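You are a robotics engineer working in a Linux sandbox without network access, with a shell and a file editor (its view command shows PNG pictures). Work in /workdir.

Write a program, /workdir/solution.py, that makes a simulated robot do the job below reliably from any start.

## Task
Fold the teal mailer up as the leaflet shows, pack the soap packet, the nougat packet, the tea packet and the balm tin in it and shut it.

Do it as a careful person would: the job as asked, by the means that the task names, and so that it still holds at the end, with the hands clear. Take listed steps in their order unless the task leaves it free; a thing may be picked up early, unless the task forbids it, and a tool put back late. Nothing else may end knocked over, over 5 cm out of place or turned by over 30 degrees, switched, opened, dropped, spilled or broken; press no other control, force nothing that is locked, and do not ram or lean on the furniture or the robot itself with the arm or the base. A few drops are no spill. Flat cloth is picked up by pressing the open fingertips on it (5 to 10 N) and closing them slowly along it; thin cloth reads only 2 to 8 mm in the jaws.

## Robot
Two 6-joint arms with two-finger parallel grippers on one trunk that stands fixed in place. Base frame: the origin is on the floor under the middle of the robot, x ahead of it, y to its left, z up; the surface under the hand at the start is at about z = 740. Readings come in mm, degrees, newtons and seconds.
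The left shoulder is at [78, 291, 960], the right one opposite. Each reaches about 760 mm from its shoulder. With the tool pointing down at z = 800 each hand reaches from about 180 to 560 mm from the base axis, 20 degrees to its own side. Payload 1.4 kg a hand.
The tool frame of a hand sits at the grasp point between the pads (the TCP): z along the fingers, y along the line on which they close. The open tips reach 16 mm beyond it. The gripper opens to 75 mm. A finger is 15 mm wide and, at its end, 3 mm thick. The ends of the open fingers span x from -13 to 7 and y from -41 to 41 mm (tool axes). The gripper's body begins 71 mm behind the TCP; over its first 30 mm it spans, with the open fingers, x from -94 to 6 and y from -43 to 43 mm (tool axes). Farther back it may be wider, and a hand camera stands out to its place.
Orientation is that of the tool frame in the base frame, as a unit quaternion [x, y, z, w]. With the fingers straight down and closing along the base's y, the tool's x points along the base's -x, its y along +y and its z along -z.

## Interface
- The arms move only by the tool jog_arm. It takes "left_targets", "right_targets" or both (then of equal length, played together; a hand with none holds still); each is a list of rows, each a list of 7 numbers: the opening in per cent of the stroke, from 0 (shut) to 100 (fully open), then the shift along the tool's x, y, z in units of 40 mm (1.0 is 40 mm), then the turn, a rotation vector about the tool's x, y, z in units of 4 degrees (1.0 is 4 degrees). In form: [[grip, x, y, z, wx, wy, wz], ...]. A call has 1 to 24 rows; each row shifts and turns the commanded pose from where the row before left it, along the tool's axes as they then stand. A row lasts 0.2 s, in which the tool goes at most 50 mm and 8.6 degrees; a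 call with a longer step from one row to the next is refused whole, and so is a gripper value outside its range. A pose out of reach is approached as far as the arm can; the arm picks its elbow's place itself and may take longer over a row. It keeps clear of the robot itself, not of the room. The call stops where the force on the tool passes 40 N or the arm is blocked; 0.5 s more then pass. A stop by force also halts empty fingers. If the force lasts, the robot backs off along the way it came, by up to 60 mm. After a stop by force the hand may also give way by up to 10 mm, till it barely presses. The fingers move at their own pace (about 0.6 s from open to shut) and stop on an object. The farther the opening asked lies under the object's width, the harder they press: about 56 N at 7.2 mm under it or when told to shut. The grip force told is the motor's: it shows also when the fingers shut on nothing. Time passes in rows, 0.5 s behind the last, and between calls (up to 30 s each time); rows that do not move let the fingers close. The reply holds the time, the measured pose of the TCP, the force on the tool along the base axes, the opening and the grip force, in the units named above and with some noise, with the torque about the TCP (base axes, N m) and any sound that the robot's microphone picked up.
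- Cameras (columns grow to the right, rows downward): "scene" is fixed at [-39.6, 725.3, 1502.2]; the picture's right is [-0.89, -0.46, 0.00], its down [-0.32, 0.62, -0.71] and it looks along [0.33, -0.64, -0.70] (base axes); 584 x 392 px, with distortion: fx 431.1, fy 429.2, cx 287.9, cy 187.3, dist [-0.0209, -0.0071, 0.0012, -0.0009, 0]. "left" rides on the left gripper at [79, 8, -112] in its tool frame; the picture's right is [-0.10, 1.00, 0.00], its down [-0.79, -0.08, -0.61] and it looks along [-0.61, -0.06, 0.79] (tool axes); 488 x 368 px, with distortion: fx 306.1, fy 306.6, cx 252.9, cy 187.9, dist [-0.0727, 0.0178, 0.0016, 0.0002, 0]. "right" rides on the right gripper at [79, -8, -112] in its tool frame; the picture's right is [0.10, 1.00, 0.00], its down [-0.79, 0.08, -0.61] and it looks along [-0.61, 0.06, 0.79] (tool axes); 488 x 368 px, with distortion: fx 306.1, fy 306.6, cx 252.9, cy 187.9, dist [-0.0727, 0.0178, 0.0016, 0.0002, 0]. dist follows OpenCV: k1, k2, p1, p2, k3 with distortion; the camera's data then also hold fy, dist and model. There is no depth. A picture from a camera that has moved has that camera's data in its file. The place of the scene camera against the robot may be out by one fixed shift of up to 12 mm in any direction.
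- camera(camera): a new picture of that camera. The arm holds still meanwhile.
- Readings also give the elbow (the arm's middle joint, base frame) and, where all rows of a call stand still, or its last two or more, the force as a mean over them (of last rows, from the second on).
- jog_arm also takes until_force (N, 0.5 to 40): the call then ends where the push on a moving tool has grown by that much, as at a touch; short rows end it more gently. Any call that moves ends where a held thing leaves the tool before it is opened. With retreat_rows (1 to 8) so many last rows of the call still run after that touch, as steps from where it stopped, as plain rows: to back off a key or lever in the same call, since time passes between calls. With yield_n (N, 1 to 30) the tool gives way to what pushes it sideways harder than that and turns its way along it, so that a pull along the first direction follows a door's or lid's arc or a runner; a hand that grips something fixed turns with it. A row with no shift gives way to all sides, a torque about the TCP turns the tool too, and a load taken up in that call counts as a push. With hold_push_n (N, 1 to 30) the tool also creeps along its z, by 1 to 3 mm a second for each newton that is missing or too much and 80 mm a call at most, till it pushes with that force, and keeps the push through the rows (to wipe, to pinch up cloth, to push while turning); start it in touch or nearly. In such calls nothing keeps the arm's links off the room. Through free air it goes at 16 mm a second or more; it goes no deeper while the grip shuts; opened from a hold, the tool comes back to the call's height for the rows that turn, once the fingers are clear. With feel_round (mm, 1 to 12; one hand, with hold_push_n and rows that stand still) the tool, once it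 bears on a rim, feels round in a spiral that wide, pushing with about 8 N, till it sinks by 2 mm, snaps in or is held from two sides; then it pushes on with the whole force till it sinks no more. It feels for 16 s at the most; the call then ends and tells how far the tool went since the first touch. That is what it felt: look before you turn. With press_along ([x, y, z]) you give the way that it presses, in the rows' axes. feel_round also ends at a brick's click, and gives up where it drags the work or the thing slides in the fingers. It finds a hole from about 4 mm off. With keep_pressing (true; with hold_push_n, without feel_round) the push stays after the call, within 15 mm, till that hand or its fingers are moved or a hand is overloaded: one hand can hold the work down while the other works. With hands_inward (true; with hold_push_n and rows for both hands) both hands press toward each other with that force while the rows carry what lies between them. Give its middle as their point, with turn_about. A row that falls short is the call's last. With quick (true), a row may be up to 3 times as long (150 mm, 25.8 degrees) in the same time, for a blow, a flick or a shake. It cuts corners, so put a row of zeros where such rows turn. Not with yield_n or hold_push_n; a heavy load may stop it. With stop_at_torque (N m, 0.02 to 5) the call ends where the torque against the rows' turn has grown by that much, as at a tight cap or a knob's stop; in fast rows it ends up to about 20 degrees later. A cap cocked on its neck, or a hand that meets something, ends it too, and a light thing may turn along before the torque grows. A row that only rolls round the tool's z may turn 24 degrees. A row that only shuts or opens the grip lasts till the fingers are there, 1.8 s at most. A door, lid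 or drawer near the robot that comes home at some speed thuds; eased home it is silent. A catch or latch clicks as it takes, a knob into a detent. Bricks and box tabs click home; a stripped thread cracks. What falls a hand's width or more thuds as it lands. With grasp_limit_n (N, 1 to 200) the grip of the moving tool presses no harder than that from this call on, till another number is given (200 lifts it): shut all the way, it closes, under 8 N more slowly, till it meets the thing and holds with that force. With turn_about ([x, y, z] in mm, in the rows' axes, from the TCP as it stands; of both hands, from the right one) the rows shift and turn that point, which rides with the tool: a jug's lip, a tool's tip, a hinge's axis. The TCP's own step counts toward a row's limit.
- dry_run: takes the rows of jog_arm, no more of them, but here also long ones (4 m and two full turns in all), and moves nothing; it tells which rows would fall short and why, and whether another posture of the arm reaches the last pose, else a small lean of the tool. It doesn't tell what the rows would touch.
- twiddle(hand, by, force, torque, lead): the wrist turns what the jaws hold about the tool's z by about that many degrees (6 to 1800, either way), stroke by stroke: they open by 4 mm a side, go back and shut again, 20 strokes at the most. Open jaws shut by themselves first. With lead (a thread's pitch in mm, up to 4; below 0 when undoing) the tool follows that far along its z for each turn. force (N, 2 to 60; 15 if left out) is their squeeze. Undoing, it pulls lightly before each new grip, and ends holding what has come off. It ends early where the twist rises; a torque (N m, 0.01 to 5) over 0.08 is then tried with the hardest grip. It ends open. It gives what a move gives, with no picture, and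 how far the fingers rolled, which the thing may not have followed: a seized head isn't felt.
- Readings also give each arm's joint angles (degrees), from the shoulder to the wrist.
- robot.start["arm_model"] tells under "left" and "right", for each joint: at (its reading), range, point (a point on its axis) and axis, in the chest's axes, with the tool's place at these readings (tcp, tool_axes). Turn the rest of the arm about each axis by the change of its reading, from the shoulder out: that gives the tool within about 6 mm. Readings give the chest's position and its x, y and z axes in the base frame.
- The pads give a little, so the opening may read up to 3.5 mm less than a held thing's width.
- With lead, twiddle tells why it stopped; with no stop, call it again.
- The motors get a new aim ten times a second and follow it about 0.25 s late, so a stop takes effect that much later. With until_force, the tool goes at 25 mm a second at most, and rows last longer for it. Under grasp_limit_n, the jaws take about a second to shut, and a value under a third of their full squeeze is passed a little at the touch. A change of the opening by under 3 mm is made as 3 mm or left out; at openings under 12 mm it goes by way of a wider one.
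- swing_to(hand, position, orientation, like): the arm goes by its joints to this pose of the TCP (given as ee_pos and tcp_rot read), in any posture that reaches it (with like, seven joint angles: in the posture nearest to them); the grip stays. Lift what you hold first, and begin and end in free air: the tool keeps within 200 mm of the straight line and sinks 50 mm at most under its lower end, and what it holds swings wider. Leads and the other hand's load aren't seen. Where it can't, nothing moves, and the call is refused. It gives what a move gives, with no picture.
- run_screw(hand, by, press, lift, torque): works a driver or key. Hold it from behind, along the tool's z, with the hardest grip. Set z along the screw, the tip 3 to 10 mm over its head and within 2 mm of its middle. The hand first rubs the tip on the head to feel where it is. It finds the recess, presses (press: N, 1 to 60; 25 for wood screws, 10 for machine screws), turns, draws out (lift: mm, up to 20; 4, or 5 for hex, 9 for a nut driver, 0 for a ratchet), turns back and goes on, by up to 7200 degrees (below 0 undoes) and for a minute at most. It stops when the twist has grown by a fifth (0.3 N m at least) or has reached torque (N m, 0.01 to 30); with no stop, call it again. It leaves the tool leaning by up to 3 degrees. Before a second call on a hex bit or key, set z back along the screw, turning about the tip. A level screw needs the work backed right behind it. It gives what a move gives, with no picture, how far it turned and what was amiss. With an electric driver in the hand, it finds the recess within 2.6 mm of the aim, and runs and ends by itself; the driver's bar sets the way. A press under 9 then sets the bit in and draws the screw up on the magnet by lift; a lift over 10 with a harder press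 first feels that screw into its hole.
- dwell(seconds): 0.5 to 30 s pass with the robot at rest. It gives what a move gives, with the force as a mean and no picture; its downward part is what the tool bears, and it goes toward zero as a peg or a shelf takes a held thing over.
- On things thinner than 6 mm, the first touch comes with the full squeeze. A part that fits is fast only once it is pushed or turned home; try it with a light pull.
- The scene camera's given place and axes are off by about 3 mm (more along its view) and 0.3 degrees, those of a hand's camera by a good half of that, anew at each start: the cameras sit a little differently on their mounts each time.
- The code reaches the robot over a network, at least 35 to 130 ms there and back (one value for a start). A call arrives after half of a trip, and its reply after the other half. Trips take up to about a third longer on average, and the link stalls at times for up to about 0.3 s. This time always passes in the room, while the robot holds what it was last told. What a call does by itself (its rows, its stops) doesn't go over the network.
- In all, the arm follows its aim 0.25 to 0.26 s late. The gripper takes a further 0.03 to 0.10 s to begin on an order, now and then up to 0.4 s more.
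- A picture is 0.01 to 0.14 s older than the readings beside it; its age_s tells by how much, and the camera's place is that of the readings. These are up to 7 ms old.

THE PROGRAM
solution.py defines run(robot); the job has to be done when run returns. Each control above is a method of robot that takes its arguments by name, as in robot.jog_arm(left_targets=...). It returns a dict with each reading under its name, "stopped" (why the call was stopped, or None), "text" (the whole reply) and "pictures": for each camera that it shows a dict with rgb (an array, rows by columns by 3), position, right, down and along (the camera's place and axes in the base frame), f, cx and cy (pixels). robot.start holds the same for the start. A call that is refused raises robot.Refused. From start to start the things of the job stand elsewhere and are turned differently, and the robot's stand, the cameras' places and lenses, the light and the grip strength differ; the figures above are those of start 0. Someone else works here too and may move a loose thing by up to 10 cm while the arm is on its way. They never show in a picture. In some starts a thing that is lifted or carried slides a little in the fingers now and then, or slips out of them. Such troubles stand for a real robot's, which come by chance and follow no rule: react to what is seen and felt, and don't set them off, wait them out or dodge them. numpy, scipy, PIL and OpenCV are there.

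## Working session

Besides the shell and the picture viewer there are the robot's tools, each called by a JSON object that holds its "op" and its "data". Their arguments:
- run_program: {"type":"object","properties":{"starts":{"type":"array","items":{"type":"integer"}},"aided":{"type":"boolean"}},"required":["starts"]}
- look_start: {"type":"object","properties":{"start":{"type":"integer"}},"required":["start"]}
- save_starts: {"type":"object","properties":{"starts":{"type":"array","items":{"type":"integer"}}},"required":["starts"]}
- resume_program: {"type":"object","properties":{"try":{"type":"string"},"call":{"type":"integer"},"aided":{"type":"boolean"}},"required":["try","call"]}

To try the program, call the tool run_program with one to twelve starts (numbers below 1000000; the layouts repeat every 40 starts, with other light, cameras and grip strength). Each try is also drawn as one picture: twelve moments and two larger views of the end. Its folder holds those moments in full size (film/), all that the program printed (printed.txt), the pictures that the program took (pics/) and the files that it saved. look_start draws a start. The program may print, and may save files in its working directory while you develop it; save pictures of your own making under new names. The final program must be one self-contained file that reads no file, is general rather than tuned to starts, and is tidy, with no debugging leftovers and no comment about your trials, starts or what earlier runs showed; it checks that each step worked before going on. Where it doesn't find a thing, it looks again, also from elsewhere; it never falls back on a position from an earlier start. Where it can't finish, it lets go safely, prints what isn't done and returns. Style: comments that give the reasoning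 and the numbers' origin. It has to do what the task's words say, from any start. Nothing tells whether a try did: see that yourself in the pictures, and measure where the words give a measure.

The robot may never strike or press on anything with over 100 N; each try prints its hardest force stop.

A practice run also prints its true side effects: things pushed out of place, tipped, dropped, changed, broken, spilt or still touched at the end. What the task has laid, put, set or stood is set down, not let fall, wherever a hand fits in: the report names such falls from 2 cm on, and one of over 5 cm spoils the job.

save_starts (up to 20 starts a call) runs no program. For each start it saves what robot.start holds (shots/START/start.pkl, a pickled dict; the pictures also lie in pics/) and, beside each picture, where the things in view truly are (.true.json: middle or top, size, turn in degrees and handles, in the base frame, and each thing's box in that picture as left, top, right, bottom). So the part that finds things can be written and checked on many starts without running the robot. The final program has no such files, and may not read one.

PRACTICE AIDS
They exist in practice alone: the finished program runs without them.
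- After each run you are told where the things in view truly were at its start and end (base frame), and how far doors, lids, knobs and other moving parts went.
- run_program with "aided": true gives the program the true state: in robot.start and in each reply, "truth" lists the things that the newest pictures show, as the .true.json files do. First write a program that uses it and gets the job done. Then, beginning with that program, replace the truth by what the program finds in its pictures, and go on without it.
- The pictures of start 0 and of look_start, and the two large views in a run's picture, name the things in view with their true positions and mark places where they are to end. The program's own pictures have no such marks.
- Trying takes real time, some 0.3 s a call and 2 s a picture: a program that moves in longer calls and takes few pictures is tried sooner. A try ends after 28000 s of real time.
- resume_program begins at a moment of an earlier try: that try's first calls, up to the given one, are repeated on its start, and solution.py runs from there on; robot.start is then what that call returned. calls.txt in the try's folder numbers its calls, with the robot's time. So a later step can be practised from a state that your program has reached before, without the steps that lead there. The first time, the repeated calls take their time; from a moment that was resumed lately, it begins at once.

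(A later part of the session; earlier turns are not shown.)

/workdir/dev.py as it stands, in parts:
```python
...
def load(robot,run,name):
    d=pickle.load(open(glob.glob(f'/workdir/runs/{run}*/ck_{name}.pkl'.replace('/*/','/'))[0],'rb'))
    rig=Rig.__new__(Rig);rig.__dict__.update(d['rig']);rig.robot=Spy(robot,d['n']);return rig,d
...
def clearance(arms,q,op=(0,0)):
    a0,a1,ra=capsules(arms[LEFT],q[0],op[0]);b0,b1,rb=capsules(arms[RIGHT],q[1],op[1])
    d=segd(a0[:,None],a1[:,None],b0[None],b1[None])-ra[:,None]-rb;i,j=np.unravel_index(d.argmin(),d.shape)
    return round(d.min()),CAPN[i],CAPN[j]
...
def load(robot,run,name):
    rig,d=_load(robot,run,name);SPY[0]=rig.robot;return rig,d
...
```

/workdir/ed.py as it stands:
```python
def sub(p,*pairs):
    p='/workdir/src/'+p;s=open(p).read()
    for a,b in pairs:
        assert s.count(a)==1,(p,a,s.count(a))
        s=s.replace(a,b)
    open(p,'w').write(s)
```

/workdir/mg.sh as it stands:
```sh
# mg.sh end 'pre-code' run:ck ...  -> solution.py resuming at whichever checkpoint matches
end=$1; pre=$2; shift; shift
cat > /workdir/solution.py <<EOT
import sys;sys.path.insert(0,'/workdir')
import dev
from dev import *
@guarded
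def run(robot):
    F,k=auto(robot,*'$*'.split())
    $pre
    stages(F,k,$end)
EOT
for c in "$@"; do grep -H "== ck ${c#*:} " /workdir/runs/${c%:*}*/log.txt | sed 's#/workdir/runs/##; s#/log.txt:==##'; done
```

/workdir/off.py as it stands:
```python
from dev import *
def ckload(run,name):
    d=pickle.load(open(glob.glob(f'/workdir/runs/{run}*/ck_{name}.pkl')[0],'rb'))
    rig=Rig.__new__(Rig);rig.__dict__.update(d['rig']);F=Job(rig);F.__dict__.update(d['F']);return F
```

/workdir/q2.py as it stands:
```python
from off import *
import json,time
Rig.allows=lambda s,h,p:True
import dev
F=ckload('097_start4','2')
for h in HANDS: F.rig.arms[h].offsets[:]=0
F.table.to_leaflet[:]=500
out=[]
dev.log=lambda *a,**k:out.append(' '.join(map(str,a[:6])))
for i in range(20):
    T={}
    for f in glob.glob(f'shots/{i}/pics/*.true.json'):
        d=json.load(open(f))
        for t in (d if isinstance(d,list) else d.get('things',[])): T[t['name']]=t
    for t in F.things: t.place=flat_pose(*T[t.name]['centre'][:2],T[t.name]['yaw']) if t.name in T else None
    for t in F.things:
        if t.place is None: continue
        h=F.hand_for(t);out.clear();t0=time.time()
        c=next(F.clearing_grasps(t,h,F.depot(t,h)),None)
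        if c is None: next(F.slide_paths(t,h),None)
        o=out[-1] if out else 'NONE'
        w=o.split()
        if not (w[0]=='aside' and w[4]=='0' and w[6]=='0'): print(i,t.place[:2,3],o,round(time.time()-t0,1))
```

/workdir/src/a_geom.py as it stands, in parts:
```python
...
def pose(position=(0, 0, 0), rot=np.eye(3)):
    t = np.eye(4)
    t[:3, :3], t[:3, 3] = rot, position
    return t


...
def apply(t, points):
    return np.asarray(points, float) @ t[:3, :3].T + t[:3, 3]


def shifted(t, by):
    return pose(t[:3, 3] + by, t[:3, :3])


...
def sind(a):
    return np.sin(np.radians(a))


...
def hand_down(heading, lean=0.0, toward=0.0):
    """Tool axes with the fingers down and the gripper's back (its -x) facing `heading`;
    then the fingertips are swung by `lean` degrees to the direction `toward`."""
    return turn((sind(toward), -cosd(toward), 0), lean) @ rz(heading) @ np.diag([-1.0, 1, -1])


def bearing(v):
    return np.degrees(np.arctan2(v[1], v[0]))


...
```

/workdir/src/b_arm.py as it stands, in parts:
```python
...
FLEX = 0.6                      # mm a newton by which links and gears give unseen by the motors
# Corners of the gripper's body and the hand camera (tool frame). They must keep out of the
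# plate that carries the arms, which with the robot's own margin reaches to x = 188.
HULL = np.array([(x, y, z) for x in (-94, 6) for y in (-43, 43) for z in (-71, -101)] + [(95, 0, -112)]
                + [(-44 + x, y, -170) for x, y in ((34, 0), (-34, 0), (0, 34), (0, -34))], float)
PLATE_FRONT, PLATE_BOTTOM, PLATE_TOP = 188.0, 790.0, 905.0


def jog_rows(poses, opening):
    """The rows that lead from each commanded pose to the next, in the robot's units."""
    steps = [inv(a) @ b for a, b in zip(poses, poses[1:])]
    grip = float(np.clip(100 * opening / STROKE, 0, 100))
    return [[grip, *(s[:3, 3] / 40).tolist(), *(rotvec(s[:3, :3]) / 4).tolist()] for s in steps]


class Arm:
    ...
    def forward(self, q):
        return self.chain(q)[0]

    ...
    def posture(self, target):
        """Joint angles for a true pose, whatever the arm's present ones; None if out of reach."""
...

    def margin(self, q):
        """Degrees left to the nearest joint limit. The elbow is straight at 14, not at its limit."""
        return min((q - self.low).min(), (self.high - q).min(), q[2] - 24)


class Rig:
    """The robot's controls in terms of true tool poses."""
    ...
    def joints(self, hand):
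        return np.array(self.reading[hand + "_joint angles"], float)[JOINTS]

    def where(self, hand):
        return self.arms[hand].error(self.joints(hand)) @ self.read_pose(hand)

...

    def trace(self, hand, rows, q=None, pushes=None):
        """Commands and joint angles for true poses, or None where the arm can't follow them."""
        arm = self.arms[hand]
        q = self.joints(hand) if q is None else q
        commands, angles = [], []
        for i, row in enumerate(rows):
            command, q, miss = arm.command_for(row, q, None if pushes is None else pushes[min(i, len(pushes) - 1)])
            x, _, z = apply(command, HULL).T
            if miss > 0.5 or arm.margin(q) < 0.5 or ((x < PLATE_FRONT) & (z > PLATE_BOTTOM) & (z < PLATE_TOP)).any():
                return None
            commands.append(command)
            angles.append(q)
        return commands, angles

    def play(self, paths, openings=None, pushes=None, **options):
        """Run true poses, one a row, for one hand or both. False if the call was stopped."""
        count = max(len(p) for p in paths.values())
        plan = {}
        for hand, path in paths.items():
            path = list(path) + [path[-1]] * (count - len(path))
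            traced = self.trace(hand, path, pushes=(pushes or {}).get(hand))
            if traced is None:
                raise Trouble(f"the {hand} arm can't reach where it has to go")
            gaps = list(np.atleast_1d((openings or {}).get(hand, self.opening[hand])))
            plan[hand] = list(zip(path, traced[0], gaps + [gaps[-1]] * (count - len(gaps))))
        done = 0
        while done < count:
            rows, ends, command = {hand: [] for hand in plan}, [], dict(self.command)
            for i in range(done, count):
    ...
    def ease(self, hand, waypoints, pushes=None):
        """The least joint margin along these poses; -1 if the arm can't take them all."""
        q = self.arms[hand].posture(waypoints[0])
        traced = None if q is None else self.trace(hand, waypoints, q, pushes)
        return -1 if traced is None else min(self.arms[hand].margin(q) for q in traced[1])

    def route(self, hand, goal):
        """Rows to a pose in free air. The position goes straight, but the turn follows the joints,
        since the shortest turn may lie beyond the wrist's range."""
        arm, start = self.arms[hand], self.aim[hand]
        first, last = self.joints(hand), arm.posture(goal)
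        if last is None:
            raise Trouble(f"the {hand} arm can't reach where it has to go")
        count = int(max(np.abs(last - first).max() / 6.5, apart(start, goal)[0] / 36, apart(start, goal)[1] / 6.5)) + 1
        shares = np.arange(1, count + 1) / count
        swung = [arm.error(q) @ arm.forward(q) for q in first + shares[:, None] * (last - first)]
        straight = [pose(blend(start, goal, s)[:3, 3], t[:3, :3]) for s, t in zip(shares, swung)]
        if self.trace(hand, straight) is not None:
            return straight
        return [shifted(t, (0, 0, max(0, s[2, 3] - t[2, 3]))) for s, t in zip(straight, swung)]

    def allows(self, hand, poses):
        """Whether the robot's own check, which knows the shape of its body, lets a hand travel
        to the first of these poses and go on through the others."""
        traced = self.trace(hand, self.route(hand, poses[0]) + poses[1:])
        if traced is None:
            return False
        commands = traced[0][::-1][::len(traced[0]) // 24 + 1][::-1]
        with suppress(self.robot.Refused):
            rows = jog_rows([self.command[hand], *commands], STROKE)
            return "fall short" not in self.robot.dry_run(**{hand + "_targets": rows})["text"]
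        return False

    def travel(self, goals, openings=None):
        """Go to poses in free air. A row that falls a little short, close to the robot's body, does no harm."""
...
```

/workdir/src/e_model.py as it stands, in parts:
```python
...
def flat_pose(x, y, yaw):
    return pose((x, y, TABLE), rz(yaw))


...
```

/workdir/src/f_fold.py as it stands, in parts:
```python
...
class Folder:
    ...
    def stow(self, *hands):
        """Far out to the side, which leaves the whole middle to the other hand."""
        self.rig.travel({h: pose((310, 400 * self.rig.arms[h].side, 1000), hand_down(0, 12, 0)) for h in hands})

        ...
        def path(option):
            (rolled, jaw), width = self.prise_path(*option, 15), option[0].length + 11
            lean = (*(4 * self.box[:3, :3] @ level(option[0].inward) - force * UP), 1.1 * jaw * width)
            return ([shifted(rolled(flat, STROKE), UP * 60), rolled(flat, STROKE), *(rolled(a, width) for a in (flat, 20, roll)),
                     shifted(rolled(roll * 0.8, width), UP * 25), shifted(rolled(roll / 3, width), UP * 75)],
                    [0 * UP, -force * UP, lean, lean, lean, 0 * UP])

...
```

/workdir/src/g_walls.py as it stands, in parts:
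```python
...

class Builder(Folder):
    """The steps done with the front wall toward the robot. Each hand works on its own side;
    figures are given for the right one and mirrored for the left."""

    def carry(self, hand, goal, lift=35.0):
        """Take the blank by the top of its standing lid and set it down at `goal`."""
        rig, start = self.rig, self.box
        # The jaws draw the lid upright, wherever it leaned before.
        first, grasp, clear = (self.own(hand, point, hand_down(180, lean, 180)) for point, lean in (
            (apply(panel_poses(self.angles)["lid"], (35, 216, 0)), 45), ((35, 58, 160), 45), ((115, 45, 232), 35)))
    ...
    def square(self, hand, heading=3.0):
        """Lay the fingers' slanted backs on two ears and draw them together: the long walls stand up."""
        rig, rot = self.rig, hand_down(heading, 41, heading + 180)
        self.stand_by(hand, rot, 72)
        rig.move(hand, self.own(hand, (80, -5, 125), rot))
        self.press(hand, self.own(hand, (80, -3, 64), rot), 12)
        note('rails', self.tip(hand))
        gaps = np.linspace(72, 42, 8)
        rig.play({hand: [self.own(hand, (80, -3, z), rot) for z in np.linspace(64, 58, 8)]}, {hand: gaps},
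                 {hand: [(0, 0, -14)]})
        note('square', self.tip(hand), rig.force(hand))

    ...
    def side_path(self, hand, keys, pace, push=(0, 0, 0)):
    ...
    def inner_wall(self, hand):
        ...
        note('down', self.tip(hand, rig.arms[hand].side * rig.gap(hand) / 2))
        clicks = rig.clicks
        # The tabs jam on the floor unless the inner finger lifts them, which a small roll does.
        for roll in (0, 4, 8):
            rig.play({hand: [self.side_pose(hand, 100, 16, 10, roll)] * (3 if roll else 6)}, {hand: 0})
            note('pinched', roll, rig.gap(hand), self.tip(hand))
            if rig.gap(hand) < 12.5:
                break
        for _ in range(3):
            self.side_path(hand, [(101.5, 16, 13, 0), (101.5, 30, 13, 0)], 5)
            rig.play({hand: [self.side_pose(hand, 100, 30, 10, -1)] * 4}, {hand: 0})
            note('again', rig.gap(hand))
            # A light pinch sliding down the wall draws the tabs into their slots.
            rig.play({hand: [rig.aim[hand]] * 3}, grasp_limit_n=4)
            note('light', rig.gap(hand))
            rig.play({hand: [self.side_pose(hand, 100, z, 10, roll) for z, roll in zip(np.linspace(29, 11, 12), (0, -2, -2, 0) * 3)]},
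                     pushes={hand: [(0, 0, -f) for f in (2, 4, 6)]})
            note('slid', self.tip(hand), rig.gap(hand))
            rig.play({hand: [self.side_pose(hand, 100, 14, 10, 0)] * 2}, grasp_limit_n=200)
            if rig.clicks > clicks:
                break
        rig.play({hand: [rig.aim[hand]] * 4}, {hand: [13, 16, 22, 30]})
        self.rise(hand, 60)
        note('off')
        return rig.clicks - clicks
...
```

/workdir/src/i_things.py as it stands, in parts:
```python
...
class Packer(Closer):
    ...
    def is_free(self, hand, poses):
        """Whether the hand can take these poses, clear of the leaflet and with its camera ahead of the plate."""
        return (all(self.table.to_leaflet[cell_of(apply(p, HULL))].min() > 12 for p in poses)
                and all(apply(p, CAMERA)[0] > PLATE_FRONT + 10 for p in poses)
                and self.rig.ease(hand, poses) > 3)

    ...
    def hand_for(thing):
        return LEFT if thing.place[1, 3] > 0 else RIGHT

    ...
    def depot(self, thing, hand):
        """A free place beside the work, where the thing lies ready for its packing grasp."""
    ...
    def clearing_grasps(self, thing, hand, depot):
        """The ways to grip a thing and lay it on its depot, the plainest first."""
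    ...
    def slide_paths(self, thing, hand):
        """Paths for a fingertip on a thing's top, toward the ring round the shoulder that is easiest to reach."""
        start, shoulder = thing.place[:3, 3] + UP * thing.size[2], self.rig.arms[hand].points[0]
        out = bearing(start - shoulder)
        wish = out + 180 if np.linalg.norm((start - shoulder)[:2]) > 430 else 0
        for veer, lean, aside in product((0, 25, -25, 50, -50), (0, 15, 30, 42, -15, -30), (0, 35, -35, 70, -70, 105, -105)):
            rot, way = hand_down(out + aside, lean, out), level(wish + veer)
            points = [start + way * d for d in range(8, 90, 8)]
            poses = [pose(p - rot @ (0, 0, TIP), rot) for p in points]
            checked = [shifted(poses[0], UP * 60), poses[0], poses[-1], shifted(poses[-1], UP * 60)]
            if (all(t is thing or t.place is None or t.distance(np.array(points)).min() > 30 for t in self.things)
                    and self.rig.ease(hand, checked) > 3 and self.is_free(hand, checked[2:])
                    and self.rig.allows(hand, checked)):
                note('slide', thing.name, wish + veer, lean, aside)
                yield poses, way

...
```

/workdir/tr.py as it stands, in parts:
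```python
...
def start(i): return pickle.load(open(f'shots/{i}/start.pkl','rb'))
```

{"op": "run_program", "data": {"starts": [3,10], "aided": true}}

```text
start 3: the program ran to its end; ended at 301 s after 177 calls; force stops 0; side effects: none; picture: runs/100_start3/film.png
truly, at the start (base frame, mm): teal mailer middle [314.0, 166.0, 741.0], turned -51.0 degrees; soap packet middle [204.0, 453.0, 751.0], turned -92.0 degrees; teal mailer inside top [317.0, 168.0, 743.0], turned -51.0 degrees; nougat packet middle [289.0, 451.0, 750.0], turned 81.0 degrees; tea packet middle [377.0, -189.0, 751.0], turned 7.0 degrees; balm tin middle [417.0, -291.0, 751.0], turned 146.0 degrees; teal mailer right front ear middle [325.0, 20.0, 741.0], turned to -0.0 degrees (shut 90.0, open 0.0); teal mailer front wall middle [248.0, 112.0, 741.0], turned to 0.0 degrees (shut 90.0, open 0.0); teal mailer right outer wall middle [395.0, 67.0, 741.0], turned to -0.0 degrees (shut 90.0, open 0.0); teal mailer right wall top middle [415.0, 42.0, 741.0], turned to 0.0 degrees (shut 90.0, open 0.0); teal mailer right inner wall middle [435.0, 17.0, 741.0], turned to 0.0 degrees (shut 90.0, open 0.0); teal mailer left back ear middle [303.0, 312.0, 741.0], turned to 0.0 degrees (shut 90.0, open 0.0); teal mailer left outer wall middle [233.0, 265.0, 741.0], turned to -0.0 degrees (shut 90.0, open 0.0); teal mailer left wall top middle [213.0, 290.0, 741.0], turned to 0.0 degrees (shut 90.0, open 0.0); teal mailer back wall middle [380.0, 220.0, 741.0], turned to -0.0 degrees (shut 90.0, open 0.0); teal mailer left inner wall middle [193.0, 314.0, 741.0], turned to 0.0 degrees (shut 90.0, open 0.0)
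truly, at the end (base frame, mm): teal mailer middle [314.0, 166.0, 741.0], turned -51.0 degrees; soap packet middle [204.0, 453.0, 751.0], turned -92.0 degrees; teal mailer inside top [317.0, 168.0, 743.0], turned -51.0 degrees; nougat packet middle [289.0, 451.0, 750.0], turned 81.0 degrees; tea packet middle [377.0, -189.0, 751.0], turned 7.0 degrees; teal mailer left inner wall middle [193.0, 314.0, 741.0], turned to 0.0 degrees (shut 90.0, open 0.0); teal mailer left wall top middle [213.0, 290.0, 741.0], turned to 0.0 degrees (shut 90.0, open 0.0); teal mailer left back ear middle [303.0, 312.0, 741.0], turned to 0.0 degrees (shut 90.0, open 0.0); teal mailer left outer wall middle [233.0, 265.0, 741.0], turned to -0.0 degrees (shut 90.0, open 0.0); teal mailer left lid wing middle [377.0, 357.0, 741.0], turned to 0.0 degrees (shut 90.0, open 0.0); teal mailer left front ear middle [173.0, 205.0, 741.0], turned to -0.0 degrees (shut 90.0, open 0.0); teal mailer back wall middle [380.0, 220.0, 741.0], turned to -0.0 degrees (shut 90.0, open 0.0); teal mailer lid middle [445.0, 273.0, 741.0], turned to -0.0 degrees (shut 90.0, open 0.0); teal mailer tuck flap middle [507.0, 324.0, 741.0], turned to -0.0 degrees (shut 90.0, open 0.0); teal mailer front wall middle [248.0, 112.0, 741.0], turned to 0.0 degrees (shut 90.0, open 0.0); teal mailer right front ear middle [325.0, 20.0, 741.0], turned to -0.0 degrees (shut 90.0, open 0.0)
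truly, parts that move: teal mailer right front ear turns from 90 (shut) to 0 (open) degrees: -0 at the start, -0 to -0 on the way, -0 at the end; teal mailer front wall turns from 90 (shut) to 0 (open) degrees: 0 at the start, 0 to 0 on the way, 0 at the end; teal mailer right outer wall turns from 90 (shut) to 0 (open) degrees: -0 at the start, -0 to -0 on the way, -0 at the end; teal mailer right wall top turns from 90 (shut) to 0 (open) degrees: 0 at the start, 0 to 0 on the way, 0 at the end; teal mailer right inner wall turns from 90 (shut) to 0 (open) degrees: 0 at the start, 0 to 0 on the way, 0 at the end; teal mailer left back ear turns from 90 (shut) to 0 (open) degrees: 0 at the start, 0 to 0 on the way, 0 at the end; teal mailer left outer wall turns from 90 (shut) to 0 (open) degrees: -0 at the start, -0 to -0 on the way, -0 at the end; teal mailer left wall top turns from 90 (shut) to 0 (open) degrees: 0 at the start, 0 to 0 on the way, 0 at the end

start 10: the program ran to its end; ended at 282 s after 228 calls; force stops 0; side effects: none; picture: runs/100_start10/film.png
truly, at the start (base frame, mm): teal mailer middle [303.0, -163.0, 741.0], turned -14.0 degrees; soap packet middle [193.0, 130.0, 751.0], turned 75.0 degrees; teal mailer inside top [304.0, -159.0, 743.0], turned -14.0 degrees; nougat packet middle [292.0, 197.0, 750.0], turned 173.0 degrees; tea packet middle [235.0, -547.0, 751.0], turned -50.0 degrees; balm tin middle [463.0, -475.0, 751.0], turned 91.0 degrees; teal mailer back wall middle [324.0, -80.0, 741.0], turned to -0.0 degrees (shut 90.0, open 0.0); teal mailer left back ear middle [207.0, -52.0, 741.0], turned to 0.0 degrees (shut 90.0, open 0.0); teal mailer left lid wing middle [240.0, 29.0, 741.0], turned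 to 0.0 degrees (shut 90.0, open 0.0); teal mailer lid middle [344.0, 2.0, 741.0], turned to -0.0 degrees (shut 90.0, open 0.0); teal mailer left outer wall middle [180.0, -132.0, 741.0], turned to -0.0 degrees (shut 90.0, open 0.0); teal mailer tuck flap middle [364.0, 80.0, 741.0], turned to -0.0 degrees (shut 90.0, open 0.0); teal mailer right lid wing middle [450.0, -24.0, 741.0], turned to 0.0 degrees (shut 90.0, open 0.0); teal mailer right back ear middle [440.0, -110.0, 741.0], turned to 0.0 degrees (shut 90.0, open 0.0); teal mailer left front ear middle [166.0, -215.0, 741.0], turned to -0.0 degrees (shut 90.0, open 0.0); teal mailer front wall middle [282.0, -245.0, 741.0], turned to 0.0 degrees (shut 90.0, open 0.0)
truly, at the end (base frame, mm): teal mailer middle [303.0, -163.0, 741.0], turned -14.0 degrees; soap packet middle [193.0, 130.0, 751.0], turned 75.0 degrees; teal mailer inside top [304.0, -159.0, 743.0], turned -14.0 degrees; nougat packet middle [381.0, 464.0, 750.0], turned -152.0 degrees; tea packet middle [356.0, -473.0, 751.0], turned -120.0 degrees; balm tin middle [463.0, -475.0, 751.0], turned 91.0 degrees; teal mailer left lid wing middle [240.0, 29.0, 741.0], turned to 0.0 degrees (shut 90.0, open 0.0); teal mailer tuck flap middle [364.0, 80.0, 741.0], turned to -0.0 degrees (shut 90.0, open 0.0); teal mailer left back ear middle [207.0, -52.0, 741.0], turned to 0.0 degrees (shut 90.0, open 0.0); teal mailer lid middle [344.0, 2.0, 741.0], turned to -0.0 degrees (shut 90.0, open 0.0); teal mailer front wall middle [282.0, -245.0, 741.0], turned to 0.0 degrees (shut 90.0, open 0.0); teal mailer back wall middle [324.0, -80.0, 741.0], turned to -0.0 degrees (shut 90.0, open 0.0); teal mailer right front ear middle [399.0, -273.0, 741.0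], turned to -0.0 degrees (shut 90.0, open 0.0); teal mailer left inner wall middle [117.0, -116.0, 741.0], turned to -0.0 degrees (shut 90.0, open 0.0); teal mailer left wall top middle [148.0, -124.0, 741.0], turned to -0.0 degrees (shut 90.0, open 0.0); teal mailer left outer wall middle [180.0, -132.0, 741.0], turned to -0.0 degrees (shut 90.0, open 0.0)
truly, parts that move: teal mailer back wall turns from 90 (shut) to 0 (open) degrees: -0 at the start, -0 to -0 on the way, -0 at the end; teal mailer left back ear turns from 90 (shut) to 0 (open) degrees: 0 at the start, 0 to 0 on the way, 0 at the end; teal mailer left lid wing turns from 90 (shut) to 0 (open) degrees: 0 at the start, 0 to 0 on the way, 0 at the end; teal mailer lid turns from 90 (shut) to 0 (open) degrees: -0 at the start, -0 to -0 on the way, -0 at the end; teal mailer left outer wall turns from 90 (shut) to 0 (open) degrees: -0 at the start, -0 to -0 on the way, -0 at the end; teal mailer tuck flap turns from 90 (shut) to 0 (open) degrees: -0 at the start, -0 to -0 on the way, -0 at the end; teal mailer right lid wing turns from 90 (shut) to 0 (open) degrees: 0 at the start, 0 to 0 on the way, 0 at the end; teal mailer right back ear turns from 90 (shut) to 0 (open) degrees: 0 at the start, 0 to 0 on the way, 0 at the end
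```

```bash
cd /workdir; for s in 3 10; do echo "--- $s"; awk '/== ck 1/,0' runs/100_start$s/log.txt | grep -v "^spot" | cut -c1-130 | head -40; done
```

```text
--- 3
== ck 1 at call 39 t=60
  see soap packet [187. 454.] err [-17.    1.4] -1 [  88 4432] | #65 
slide soap packet 50 -30 0 | #66 
TROUBLE the left arm can't reach where it has to go | #69 
  see soap packet [187. 454.] err [-17.4   1.4] 0 [  86 4311] | #79 
slide soap packet 50 -30 0 | #80 
TROUBLE the left arm can't reach where it has to go | #82 
  see soap packet [187. 454.] err [-17.   1.] -1 [  85 4324] | #92 
slide soap packet 50 -30 0 | #93 
TROUBLE the left arm can't reach where it has to go | #96 
  see soap packet [187. 455.] err [-17.4   2. ] 0 [  86 4285] | #106 
slide soap packet 50 -30 0 | #107 
TROUBLE the left arm can't reach where it has to go | #110 
  see soap packet [187. 454.] err [-17.   1.] -2 [  85 4347] | #120 
slide soap packet 50 -30 0 | #121 
TROUBLE the left arm can't reach where it has to go | #125 
  see soap packet [188. 453.] err [-16.4   0. ] -2 [  84 4361] | #135 
slide soap packet 50 -30 0 | #136 
TROUBLE the left arm can't reach where it has to go | #139 
  see soap packet [187. 455.] err [-17.4   1.6] 1 [  87 4247] | #149 
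slide soap packet 50 -30 0 | #150 
TROUBLE the left arm can't reach where it has to go | #153 
  see soap packet [186. 454.] err [-18.    1.4] 1 [  87 4308] | #163 
slide soap packet 50 -30 0 | #164 
TROUBLE the left arm can't reach where it has to go | #167 
  see soap packet [187. 454.] err [-17.   1.] -2 [  86 4318] | #177 
: getattr(F,n)();ck(F,str(i+1))
                                             ~~~~~~~~~~~~^^
  File "/workdir/src/i_things.py", line 241, in clear_table
    self.persist(f"the {thing.name} is still in the way", lambda: self.set_aside(thing), cleared, tries=8)
    ~~~~~~~~~~~~^^^^^^^^^^^^^^^^^^^^^^^^^^^^^^^^^^^^^^^^^^^^^^^^^^^^^^^^^^^^^^^^^^^^^^^^^^^^^^^^^^^^^^^^^^
  File "/workdir/src/i_things.py", line 256, in persist
    raise Trouble(complaint)
dev.Trouble: the soap packet is still in the way

wall 231
--- 10
== ck 1 at call 39 t=58
  see tea packet [ 236. -546.] err [1. 1.] 5 [  75 4691] | #65 
aside tea packet 180 0 -20 0 to [ 360. -470.] | #66 
  see tea packet [ 237. -544.] err [2.  3.4] 2 [  86 5869] | #69 
  grip 44 43.6 6.0 [ 1.1 -0.8 -1. ] | #74 
  see tea packet [ 357. -471.] err [1. 2.] 2 [  85 5358] | #84 
  see balm tin [ 464. -473.] err [1.4 2. ] 0 [  93 3010] | #88 
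  see nougat packet [290. 199.] err [-2.   1.6] 1 [  96 3746] | #92 
aside nougat packet 0 0 0 0 to [375. 470.] | #93 
  see nougat packet [291. 199.] err [-1.2  1.6] 1 [  97 5297] | #96 
  grip 30 29.2 6.2 [-0.6 -0.2 -1.5] | #100 
  see nougat packet [374. 470.] err [-7.   6.4] 0 [  93 4036] | #110 
  see soap packet [191. 127.] err [-2.  -2.6] 1 [  95 4655] | #114 
   #115 left hand would fall short: row 3, 4, 5, 6, 7, 8, 9, 10, 11, 12, 13, 14, 15, 16, 17, 18 (row 3: the arm would meet the rob
   #116 left hand would fall short: row 3, 4, 5, 6, 7, 8, 9, 10, 11, 12, 13, 14, 15, 16, 17, 18, 19 (row 3: the arm would meet the
   #117 left hand would fall short: row 3, 4, 5, 6, 7, 8, 9, 10, 11, 12, 13, 14, 15, 16, 17, 18 (row 3: the arm would meet the rob
   #118 left hand would fall short: row 3, 4, 5, 6, 7, 8, 9, 10, 11, 12, 13, 14, 15, 16, 17, 18, 19 (row 3: the arm would meet the
   #119 left hand would fall short: row 3, 4, 5, 6, 7, 8, 9, 10, 11, 12, 13, 14, 15, 16, 17, 18 (row 3: the arm would meet the rob
   #120 left hand would fall short: row 3, 4, 5, 6, 7, 8, 9, 10, 11, 12, 13, 14, 15, 16, 17, 18, 19 (row 3: the arm would meet the
TROUBLE the soap packet is out of reach | #120 
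  see soap packet [191. 127.] err [-2. -3.] 0 [  91 4375] | #128 
   #129 left hand would fall short: row 3, 4, 5, 6, 7, 8, 9, 10, 11, 12, 13, 14, 15, 16, 17, 18 (row 3: the arm would meet the rob
   #130 left hand would fall short: row 3, 4, 5, 6, 7, 8, 9, 10, 11, 12, 13, 14, 15, 16, 17, 18, 19 (row 3: the arm would meet the
   #131 left hand would fall short: row 3, 4, 5, 6, 7, 8, 9, 10, 11, 12, 13, 14, 15, 16, 17, 18 (row 3: the arm would meet the rob
   #132 left hand would fall short: row 3, 4, 5, 6, 7, 8, 9, 10, 11, 12, 13, 14, 15, 16, 17, 18, 19 (row 3: the arm would meet the
   #133 left hand would fall short: row 3, 4, 5, 6, 7, 8, 9, 10, 11, 12, 13, 14, 15, 16, 17, 18 (row 3: the arm would meet the rob
   #134 left hand would fall short: row 3, 4, 5, 6, 7, 8, 9, 10, 11, 12, 13, 14, 15, 16, 17, 18, 19 (row 3: the arm would meet the
TROUBLE the soap packet is out of reach | #134 
  see soap packet [191. 127.] err [-2.2 -2.6] 0 [  91 4385] | #142 
   #143 left hand would fall short: row 3, 4, 5, 6, 7, 8, 9, 10, 11, 12, 13, 14, 15, 16, 17, 18 (row 3: the arm would meet the rob
   #144 left hand would fall short: row 3, 4, 5, 6, 7, 8, 9, 10, 11, 12, 13, 14, 15, 16, 17, 18, 19 (row 3: the arm would meet the
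   #145 left hand would fall short: row 3, 4, 5, 6, 7, 8, 9, 10, 11, 12, 13, 14, 15, 16, 17, 18 (row 3: the arm would meet the rob
   #146 left hand would fall short: row 3, 4, 5, 6, 7, 8, 9, 10, 11, 12, 13, 14, 15, 16, 17, 18, 19 (row 3: the arm would meet the
   #147 left hand would fall short: row 3, 4, 5, 6, 7, 8, 9, 10, 11, 12, 13, 14, 15, 16, 17, 18 (row 3: the arm would meet the rob
   #148 left hand would fall short: row 3, 4, 5, 6, 7, 8, 9, 10, 11, 12, 13, 14, 15, 16, 17, 18, 19 (row 3: the arm would meet the
TROUBLE the soap packet is out of reach | #148 
  see soap packet [191. 127.] err [-2. -3.] 1 [  91 4407] | #156 
   #157 left hand would fall short: row 3, 4, 5, 6, 7, 8, 9, 10, 11, 12, 13, 14, 15, 16, 17, 18 (row 3: the arm would meet the rob
   #158 left hand would fall short: row 3, 4, 5, 6, 7, 8, 9, 10, 11, 12, 13, 14, 15, 16, 17, 18, 19 (row 3: the arm would meet the
   #159 left hand would fall short: row 3, 4, 5, 6, 7, 8, 9, 10, 11, 12, 13, 14, 15, 16, 17, 18 (row 3: the arm would meet the rob
```

```bash
cd /workdir; cat > solution.py <<'E'
import sys;sys.path.insert(0,'/workdir')
from dev import *
@guarded
def run(robot):
    rig=Rig(robot);rng=np.random.default_rng(0);D=[]
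    rig.stow=lambda:rig.travel({h:pose((310,400*rig.arms[h].side,1000),hand_down(0,12,0)) for h in HANDS})
    rig.stow();arm=rig.arms[LEFT]
    while len(D)<1800:
        p=np.array([rng.uniform(160,300),rng.uniform(-60,580),rng.uniform(750,900)])
        out=bearing(p-arm.points[0]);R=hand_down(out+rng.uniform(-115,115),rng.uniform(0,55),rng.uniform(-180,180))
        T=pose(p,R);q=arm.posture(T)
        if q is None or arm.margin(q)<1: continue
        if apply(T,HULL)[:,0].min()>215 and np.linalg.norm((p-arm.points[0])[:2])>240: continue
        A=shifted(T,(110,0,20));qa=arm.posture(A)
        if qa is None or arm.margin(qa)<1: continue
        q0=rig.joints(LEFT);cs=[arm.forward(q0+s*(qa-q0)) for s in (.25,.5,.75,1)]+[arm.forward(q)]
        t=robot.dry_run(left_targets=jog_rows([rig.command[LEFT]]+cs,rng.choice([75.0])))['text']
        D.append((q,t))
    pickle.dump((robot.start['arm_model'],robot.start['chest position'],D),open('map.pkl','wb'))
E
```

```text
(no output)
```

{"op": "run_program", "data": {"starts": [0]}}

```text
start 0: the program ran to its end; ended at 255 s after 1801 calls; force stops 0; side effects: none; picture: runs/101_start0/film.png
truly, at the start (base frame, mm): teal mailer middle [308.0, 36.0, 741.0], turned -134.0 degrees; soap packet middle [346.0, 397.0, 751.0], turned -120.0 degrees; teal mailer inside top [311.0, 33.0, 743.0], turned -134.0 degrees; nougat packet middle [340.0, 476.0, 750.0], turned -24.0 degrees; tea packet middle [282.0, -228.0, 751.0], turned -160.0 degrees; teal mailer right back ear middle [286.0, -109.0, 741.0], turned to 0.0 degrees (shut 90.0, open 0.0); teal mailer right lid wing middle [357.0, -160.0, 741.0], turned to 0.0 degrees (shut 90.0, open 0.0); teal mailer back wall middle [370.0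, -24.0, 741.0], turned to -0.0 degrees (shut 90.0, open 0.0); teal mailer lid middle [431.0, -82.0, 741.0], turned to -0.0 degrees (shut 90.0, open 0.0); teal mailer right outer wall middle [220.0, -57.0, 741.0], turned to -0.0 degrees (shut 90.0, open 0.0); teal mailer right wall top middle [198.0, -80.0, 741.0], turned to 0.0 degrees (shut 90.0, open 0.0); teal mailer tuck flap middle [489.0, -137.0, 741.0], turned to -0.0 degrees (shut 90.0, open 0.0); teal mailer left front ear middle [330.0, 180.0, 741.0], turned to -0.0 degrees (shut 90.0, open 0.0); teal mailer front wall middle [247.0, 94.0, 741.0], turned to 0.0 degrees (shut 90.0, open 0.0); teal mailer left back ear middle [452.0, 64.0, 741.0], turned to 0.0 degrees (shut 90.0, open 0.0); teal mailer left lid wing middle [506.0, -4.0, 741.0], turned to 0.0 degrees (shut 90.0, open 0.0)
truly, at the end (base frame, mm): teal mailer middle [308.0, 36.0, 741.0], turned -134.0 degrees; soap packet middle [346.0, 397.0, 751.0], turned -120.0 degrees; teal mailer inside top [311.0, 33.0, 743.0], turned -134.0 degrees; nougat packet middle [340.0, 476.0, 750.0], turned -24.0 degrees; tea packet middle [282.0, -228.0, 751.0], turned -160.0 degrees; balm tin middle [329.0, -405.0, 751.0], turned 84.0 degrees; teal mailer left front ear middle [330.0, 180.0, 741.0], turned to -0.0 degrees (shut 90.0, open 0.0); teal mailer right lid wing middle [357.0, -160.0, 741.0], turned to 0.0 degrees (shut 90.0, open 0.0); teal mailer left inner wall middle [441.0, 174.0, 741.0], turned to 0.0 degrees (shut 90.0, open 0.0); teal mailer left wall top middle [419.0, 151.0, 741.0], turned to 0.0 degrees (shut 90.0, open 0.0); teal mailer right back ear middle [286.0, -109.0, 741.0], turned to 0.0 degrees (shut 90.0, open 0.0); teal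 mailer left outer wall middle [396.0, 128.0, 741.0], turned to -0.0 degrees (shut 90.0, open 0.0); teal mailer tuck flap middle [489.0, -137.0, 741.0], turned to -0.0 degrees (shut 90.0, open 0.0); teal mailer front wall middle [247.0, 94.0, 741.0], turned to 0.0 degrees (shut 90.0, open 0.0); teal mailer right wall top middle [198.0, -80.0, 741.0], turned to 0.0 degrees (shut 90.0, open 0.0); teal mailer lid middle [431.0, -82.0, 741.0], turned to -0.0 degrees (shut 90.0, open 0.0)
truly, parts that move: teal mailer right back ear turns from 90 (shut) to 0 (open) degrees: 0 at the start, 0 to 0 on the way, 0 at the end; teal mailer right lid wing turns from 90 (shut) to 0 (open) degrees: 0 at the start, 0 to 0 on the way, 0 at the end; teal mailer back wall turns from 90 (shut) to 0 (open) degrees: -0 at the start, -0 to -0 on the way, -0 at the end; teal mailer lid turns from 90 (shut) to 0 (open) degrees: -0 at the start, -0 to -0 on the way, -0 at the end; teal mailer right outer wall turns from 90 (shut) to 0 (open) degrees: -0 at the start, -0 to -0 on the way, -0 at the end; teal mailer right wall top turns from 90 (shut) to 0 (open) degrees: 0 at the start, 0 to 0 on the way, 0 at the end; teal mailer tuck flap turns from 90 (shut) to 0 (open) degrees: -0 at the start, -0 to -0 on the way, -0 at the end; teal mailer left front ear turns from 90 (shut) to 0 (open) degrees: -0 at the start, -0 to -0 on the way, -0 at the end
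```

```bash
cd /workdir; cat runs/101*/log.txt; python - <<'E'
import pickle,glob,re,collections
m,c,D=pickle.load(open(glob.glob('runs/101*/map.pkl')[0],'rb'))
print(collections.Counter(re.sub(r'short by.*','',t)[:110] for q,t in D).most_common(12))
E
```

```text
wall 332
[('every row is in reach', 1246), ("left hand would fall short: row 5 (row 5: the arm would meet the robot's body; ", 545), ("left hand would fall short: row 4, 5 (row 4: the arm would meet the robot's body; ", 9)]
```

```bash
cd /workdir; cat > q3.py <<'E'
from off import *
from scipy.optimize import minimize
m,c,D=pickle.load(open(glob.glob('runs/101*/map.pkl')[0],'rb'))
arm=Arm({'arm_model':m,'chest position':c},LEFT)
Q=np.array([d[0] for d in D]);bad=np.array(['short' in d[1] for d in D])
Ts=np.array([arm.forward(q) for q in Q])
def old(T):
    x,_,z=apply(T,HULL).T;return ((x < PLATE_FRONT) & (z > PLATE_BOTTOM) & (z < PLATE_TOP)).any()
o=np.array([old(T) for T in Ts]);print('old: missed',(bad&~o).sum(),'false',(o&~bad).sum(),'bad',bad.sum())
# spheres along capsules in tool frame
C=np.array([[-44,0,-200,-44,0,-110,34],[-80,-28,-87,-80,28,-87,17],[-10,-28,-87,-10,28,-87,17],[85,-8,-112,85,8,-112,24],[0,0,-110,70,0,-120,14],[-44,-45,-95,-44,45,-95,14],
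     [0,40,12,0,45,-60,7],[0,-40,12,0,-45,-60,7],[0,40,12,-80,45,-58,7],[0,-40,12,-80,-45,-58,7]],float)
s=np.linspace(0,1,5)[:,None,None];P=C[:,:3]+s*(C[:,3:6]-C[:,:3])
W=np.einsum('nij,skj->nski',Ts[:,:3,:3],P)+Ts[:,None,None,:3,3]
def dist(x):
    d=np.stack([W[...,0]-x[0],W[...,1]-x[1],np.maximum(x[2]-W[...,2],W[...,2]-x[3])],-1)
    plate=np.linalg.norm(np.maximum(d,0),axis=-1)+np.minimum(d.max(-1),0)
    col=np.linalg.norm(np.maximum(np.stack([np.linalg.norm(W[...,:2]-(60,300),axis=-1)-x[4],W[...,2]-x[5]],-1),0),axis=-1)
    return (np.minimum(plate,col).min(1)-x[6:])
def loss(x):
    d=dist(x).min(1);return np.logaddexp(0,np.where(bad,d,-d)/2).sum()+0.002*((x[6:]-C[:,6])**2).sum()
x=np.r_[180,440,810,890,50,1000,C[:,6]]
for _ in range(2): x=minimize(loss,x,method='Powell',options=dict(maxfev=4000)).x
d=dist(x);print(x,loss(x),'missed',(bad&(d.min(1)>0)).sum(),'false',(~bad&(d.min(1)<0)).sum(),np.bincount(d.argmin(1)[bad]))
print(np.sort(d.min(1)[bad])[-15:],np.sort(d.min(1)[~bad])[:15])
for i in np.where(bad&(d.min(1)>5))[0][:8]: print(Ts[i][:3,3],Q[i],d[i].min())
E
python q3.py
```

```text
old: missed 80 false 377 bad 554
[152.2 421.5 351.9 846.1  50.5 980.8  34.   24.7  43.7  21.6  14.   14.   19.5  21.3  19.5  21.3] 183.17098437439992 missed 33 false 32 [  4  12  65 128   0   0  36  67  75 167]
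[2.6 3.2 4.1 5.1 5.1 5.2 6.  6.2 6.8 7.4 7.4 7.8 8.8 8.9 8.9] [-24.1 -13.  -12.9 -11.3  -6.9  -6.6  -6.1  -5.7  -5.7  -4.9  -4.9  -4.7  -4.2  -4.1  -3.9]
[285.2 468.5 812.9] [-19.3   3.2 157.  -16.8 120.7   0.3] 7.379242797214818
[283.7  82.2 831.7] [ 65.4  37.1 104.5  60.4 116.8 -74.1] 7.809752888488209
[220.5 156.6 852.7] [ -3.5  -2.8 168.   -3.2  38.9  57.6] 5.9666007785163515
[298.1 199.6 783.6] [ 40.9  23.4 131.4  29.  130.8  59. ] 6.213570941086477
[275.7  12.6 804. ] [ 62.1  28.2 112.6  37.2  94.1 -90.8] 7.419377502185004
[221.2 409.9 790.2] [-23.6  -3.4 157.1  15.  115.2  59.7] 5.061204229678527
[201.8 193.1 844.8] [ 38.3 -41.  165.3  24.3  99.8  33.7] 8.915892007276863
[213.8 484.5 802.7] [-63.1   0.4 151.8  12.2  85.   63.9] 8.916011977485908
```

```bash
cd /workdir; cat > q4.py <<'E'
from off import *
from scipy.optimize import minimize
m,c,D=pickle.load(open(glob.glob('runs/101*/map.pkl')[0],'rb'))
arm=Arm({'arm_model':m,'chest position':c},LEFT)
Q=np.array([d[0] for d in D]);bad=np.array(['short' in d[1] for d in D])
Ts=np.array([arm.forward(q) for q in Q])
S0=np.array([[-80,28,-87,25],[-10,28,-87,40],[85,0,-112,25],[0,40,10,20],[-70,45,-50,20],[-44,0,-170,34]],float)
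def dist(x):
    S=x[5:].reshape(-1,4);S=np.r_[S,S*(1,-1,1,1)]
    W=np.einsum('nij,kj->nki',Ts[:,:3,:3],S[:,:3])+Ts[:,None,:3,3]
    d=np.stack([W[...,0]-x[0],W[...,1]-x[1],W[...,2]-x[2]],-1)
    plate=np.linalg.norm(np.maximum(d,0),axis=-1)+np.minimum(d.max(-1),0)
    col=np.linalg.norm(np.maximum(np.stack([np.linalg.norm(W[...,:2]-(60,300),axis=-1)-x[3],W[...,2]-x[4]],-1),0),axis=-1)
    return np.minimum(plate,col)-S[:,3],col<plate
def loss(x):
    d=dist(x)[0].min(1);return np.logaddexp(0,np.where(bad,d,-d)/1.5).sum()+0.001*((x[5:]-S0.ravel())**2).sum()
x=np.r_[152,421,846,50,980,S0.ravel()]
x=minimize(loss,x,method='L-BFGS-B').x
d,cl=dist(x);print(x[:5],x[5:].reshape(-1,4),loss(x),'missed',(bad&(d.min(1)>0)).sum(),'false',(~bad&(d.min(1)<0)).sum(),np.bincount(d.argmin(1)[bad]%6),cl[np.arange(len(d)),d.argmin(1)][bad].sum())
print(np.sort(d.min(1)[bad])[-15:],np.sort(d.min(1)[~bad])[:15])
E
python q4.py
```

```text
[150.3 421.8 850.9  48.  985. ] [[ -78.5   27.7  -84.1   22.8]
 [  -9.7   38.8  -52.6   38.7]
 [  90.7   13.2 -118.7   17. ]
 [  -8.    34.    -6.5   31.1]
 [ -80.2   46.7  -59.6   29.8]
 [ -44.     0.  -170.    34. ]] 121.31204598407119 missed 18 false 23 [  2 158 129 173  89   3] 45
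[1.3 1.4 1.6 1.7 1.8 2.6 2.7 2.7 3.  3.  3.3 4.1 4.4 4.8 9. ] [-14.9 -11.1  -8.6  -5.2  -4.7  -4.3  -3.3  -3.2  -2.1  -2.   -2.   -2.   -2.   -1.4  -1.1]
```

```bash
cd /workdir; grep -n "HULL\|PLATE_" src/*.py | cut -c1-150; python - <<'E'
from ed import sub
sub('b_arm.py',
('''# Corners of the gripper's body and the hand camera (tool frame). They must keep out of the
# plate that carries the arms, which with the robot's own margin reaches to x = 188.
HULL = np.array([(x, y, z) for x in (-94, 6) for y in (-43, 43) for z in (-71, -101)] + [(95, 0, -112)]
                + [(-44 + x, y, -170) for x, y in ((34, 0), (-34, 0), (0, 34), (0, -34))], float)
PLATE_FRONT, PLATE_BOTTOM, PLATE_TOP = 188.0, 790.0, 905.0
''','''# Corners of the gripper's body and the hand camera (tool frame).
HULL = np.array([(x, y, z) for x in (-94, 6) for y in (-43, 43) for z in (-71, -101)] + [(95, 0, -112)]
                + [(-44 + x, y, -170) for x, y in ((34, 0), (-34, 0), (0, 34), (0, -34))], float)
# The robot's own collision check, as dry_run shows it: balls on the hand (x, y, z, radius) keep out of the
# plate that carries the arms (its front, side and top) and out of each arm's foot (its radius and top).
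BALLS = np.array([(x, y * side, z, radius) for side in (-1, 1) for x, y, z, radius in (
    (-78, 28, -84, 23), (-10, 39, -53, 39), (91, 13, -119, 17), (-8, 34, -6, 31), (-80, 47, -60, 30), (-44, 0, -170, 34))], float)
PLATE, FOOT = np.array([150.0, 422.0, 851.0]), np.array([48.0, 985.0])
'''),
('''    def margin(self, q):
''','''    def clearance(self, command):
        """How far (mm) the hand is from the robot's body."""
        x, y, z = apply(command, BALLS[:, :3]).T
        beyond = (np.c_[x, np.abs(y), z] - PLATE, np.c_[np.hypot(x - self.points[0, 0], y - self.points[0, 1]), z] - FOOT)
        return min((np.linalg.norm(np.maximum(b, 0), axis=1) - BALLS[:, 3]).min() for b in beyond)

    def margin(self, q):
'''),
('''    def trace(self, hand, rows, q=None, pushes=None):''','''    def trace(self, hand, rows, q=None, pushes=None, room=8.0):'''),
('''            x, _, z = apply(command, HULL).T
            if miss > 0.5 or arm.margin(q) < 0.5 or ((x < PLATE_FRONT) & (z > PLATE_BOTTOM) & (z < PLATE_TOP)).any():
''','''            if miss > 0.5 or arm.margin(q) < 0.5 or arm.clearance(command) < room:
'''),
('''pushes=(pushes or {}).get(hand))''','''pushes=(pushes or {}).get(hand), room=-6)'''),
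('''        if self.trace(hand, straight) is not None:
            return straight
        return [shifted(t, (0, 0, max(0, s[2, 3] - t[2, 3]))) for s, t in zip(straight, swung)]
''','''        swung = [shifted(t, (0, 0, max(0, s[2, 3] - t[2, 3]))) for s, t in zip(straight, swung)]
        # Close to the robot's body the way has to bow out.
        for bow in (0, 30, 60):
            for rows in (straight, swung):
                rows = [shifted(row, (bow * min(1, 2 * sind(180 * s)), 0, 0)) for s, row in zip(shares, rows)]
                if self.trace(hand, rows, room=3) is not None:
                    return rows
        return swung
'''),
('''        traced = self.trace(hand, self.route(hand, poses[0]) + poses[1:])''','''        traced = self.trace(hand, self.route(hand, poses[0]) + poses[1:], room=0)'''))
sub('i_things.py',('''                and all(apply(p, CAMERA)[0] > PLATE_FRONT + 10 for p in poses)''','''                and all(apply(p, CAMERA)[0] > PLATE[0] + 30 for p in poses)'''),
('''                    and self.rig.ease(hand, checked) > 3 and self.is_free(hand, checked[2:])
''','''                    and self.rig.ease(hand, checked) > 6 and self.is_free(hand, checked[2:])
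'''))
E
cat > q5.py <<'E'
from off import *
import dev
Rig.allows=lambda s,h,p:s.trace(h,s.route(h,p[0])+p[1:],room=0) is not None
out=[];dev.log=lambda *a,**k:out.append(' '.join(map(str,a[:6])))
for run,name,P in (('097_start3','soap packet',(187,454,-92)),('097_start3','soap packet',(165,454,-92)),('097_start10','soap packet',(191,127,75)),('099_start17','tea packet',(202,-407,169)),('099_start1','soap packet',(682,160,48))):
    F=ckload(run,'1');F.table=ckload('097_start4','2').table;F.table.to_leaflet[:]=500
    t=[t for t in F.things if t.name==name][0];t.place=flat_pose(*P);h=F.hand_for(t)
    out.clear();next(F.clearing_grasps(t,h,F.depot(t,h)),None);next(F.slide_paths(t,h),None);print(run,P,out)
E
python q5.py; python q2.py
```

```text
src/b_arm.py:15:HULL = np.array([(x, y, z) for x in (-94, 6) for y in (-43, 43) for z in (-71, -101)] + [(95, 0, -112)]
src/b_arm.py:17:PLATE_FRONT, PLATE_BOTTOM, PLATE_TOP = 188.0, 790.0, 905.0
src/b_arm.py:171:            x, _, z = apply(command, HULL).T
src/b_arm.py:172:            if miss > 0.5 or arm.margin(q) < 0.5 or ((x < PLATE_FRONT) & (z > PLATE_BOTTOM) & (z < PLATE_TOP)).any():
src/i_things.py:47:        return (all(self.table.to_leaflet[cell_of(apply(p, HULL))].min() > 12 for p in poses)
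src/i_things.py:48:                and all(apply(p, CAMERA)[0] > PLATE_FRONT + 10 for p in poses)
097_start3 (187, 454, -92) ['aside soap packet 180 0 0 0', 'slide soap packet 0 0 0 |']
097_start3 (165, 454, -92) ['aside soap packet 180 0 0 10', 'slide soap packet 0 0 0 |']
097_start10 (191, 127, 75) ['slide soap packet 0 -15 35 |']
099_start17 (202, -407, 169) ['slide tea packet 0 0 0 |']
099_start1 (682, 160, 48) ['aside soap packet 270 0 42 0', 'slide soap packet 167.3240004218881 30 70 |']
8 [215. 170.] aside nougat packet 0 -15 -20 0 0.2
10 [193. 130.] slide soap packet 0 0 35 | 1.1
```

```bash
cd /workdir; python - <<'E'
from ed import sub
sub('g_walls.py',
('''        for _ in range(3):
            self.side_path(hand, [(101.5, 16, 13, 0)''','''        for pinch, force in ((4, 6), (7, 13), (11, 21), (4, 8)):
            self.side_path(hand, [(101.5, 16, 13, 0)'''),
('''            rig.play({hand: [rig.aim[hand]] * 3}, grasp_limit_n=4)''','''            rig.play({hand: [rig.aim[hand]] * 3}, grasp_limit_n=pinch)'''),
('''pushes={hand: [(0, 0, -f) for f in (2, 4, 6)]})''','''pushes={hand: [-f * UP for f in np.linspace(2, force, int(force / 2))]})'''),
('''{hand: [(0, 0, -14)]})''','''{hand: [(0, 0, -SQ)]})'''),
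('''class Builder(Folder):''','''SQ=14
class Builder(Folder):'''))
E
sh mg.sh 10 "pass" 097_start4:9
```

```text
097_start4 ck 9 at call 562 t=876
```

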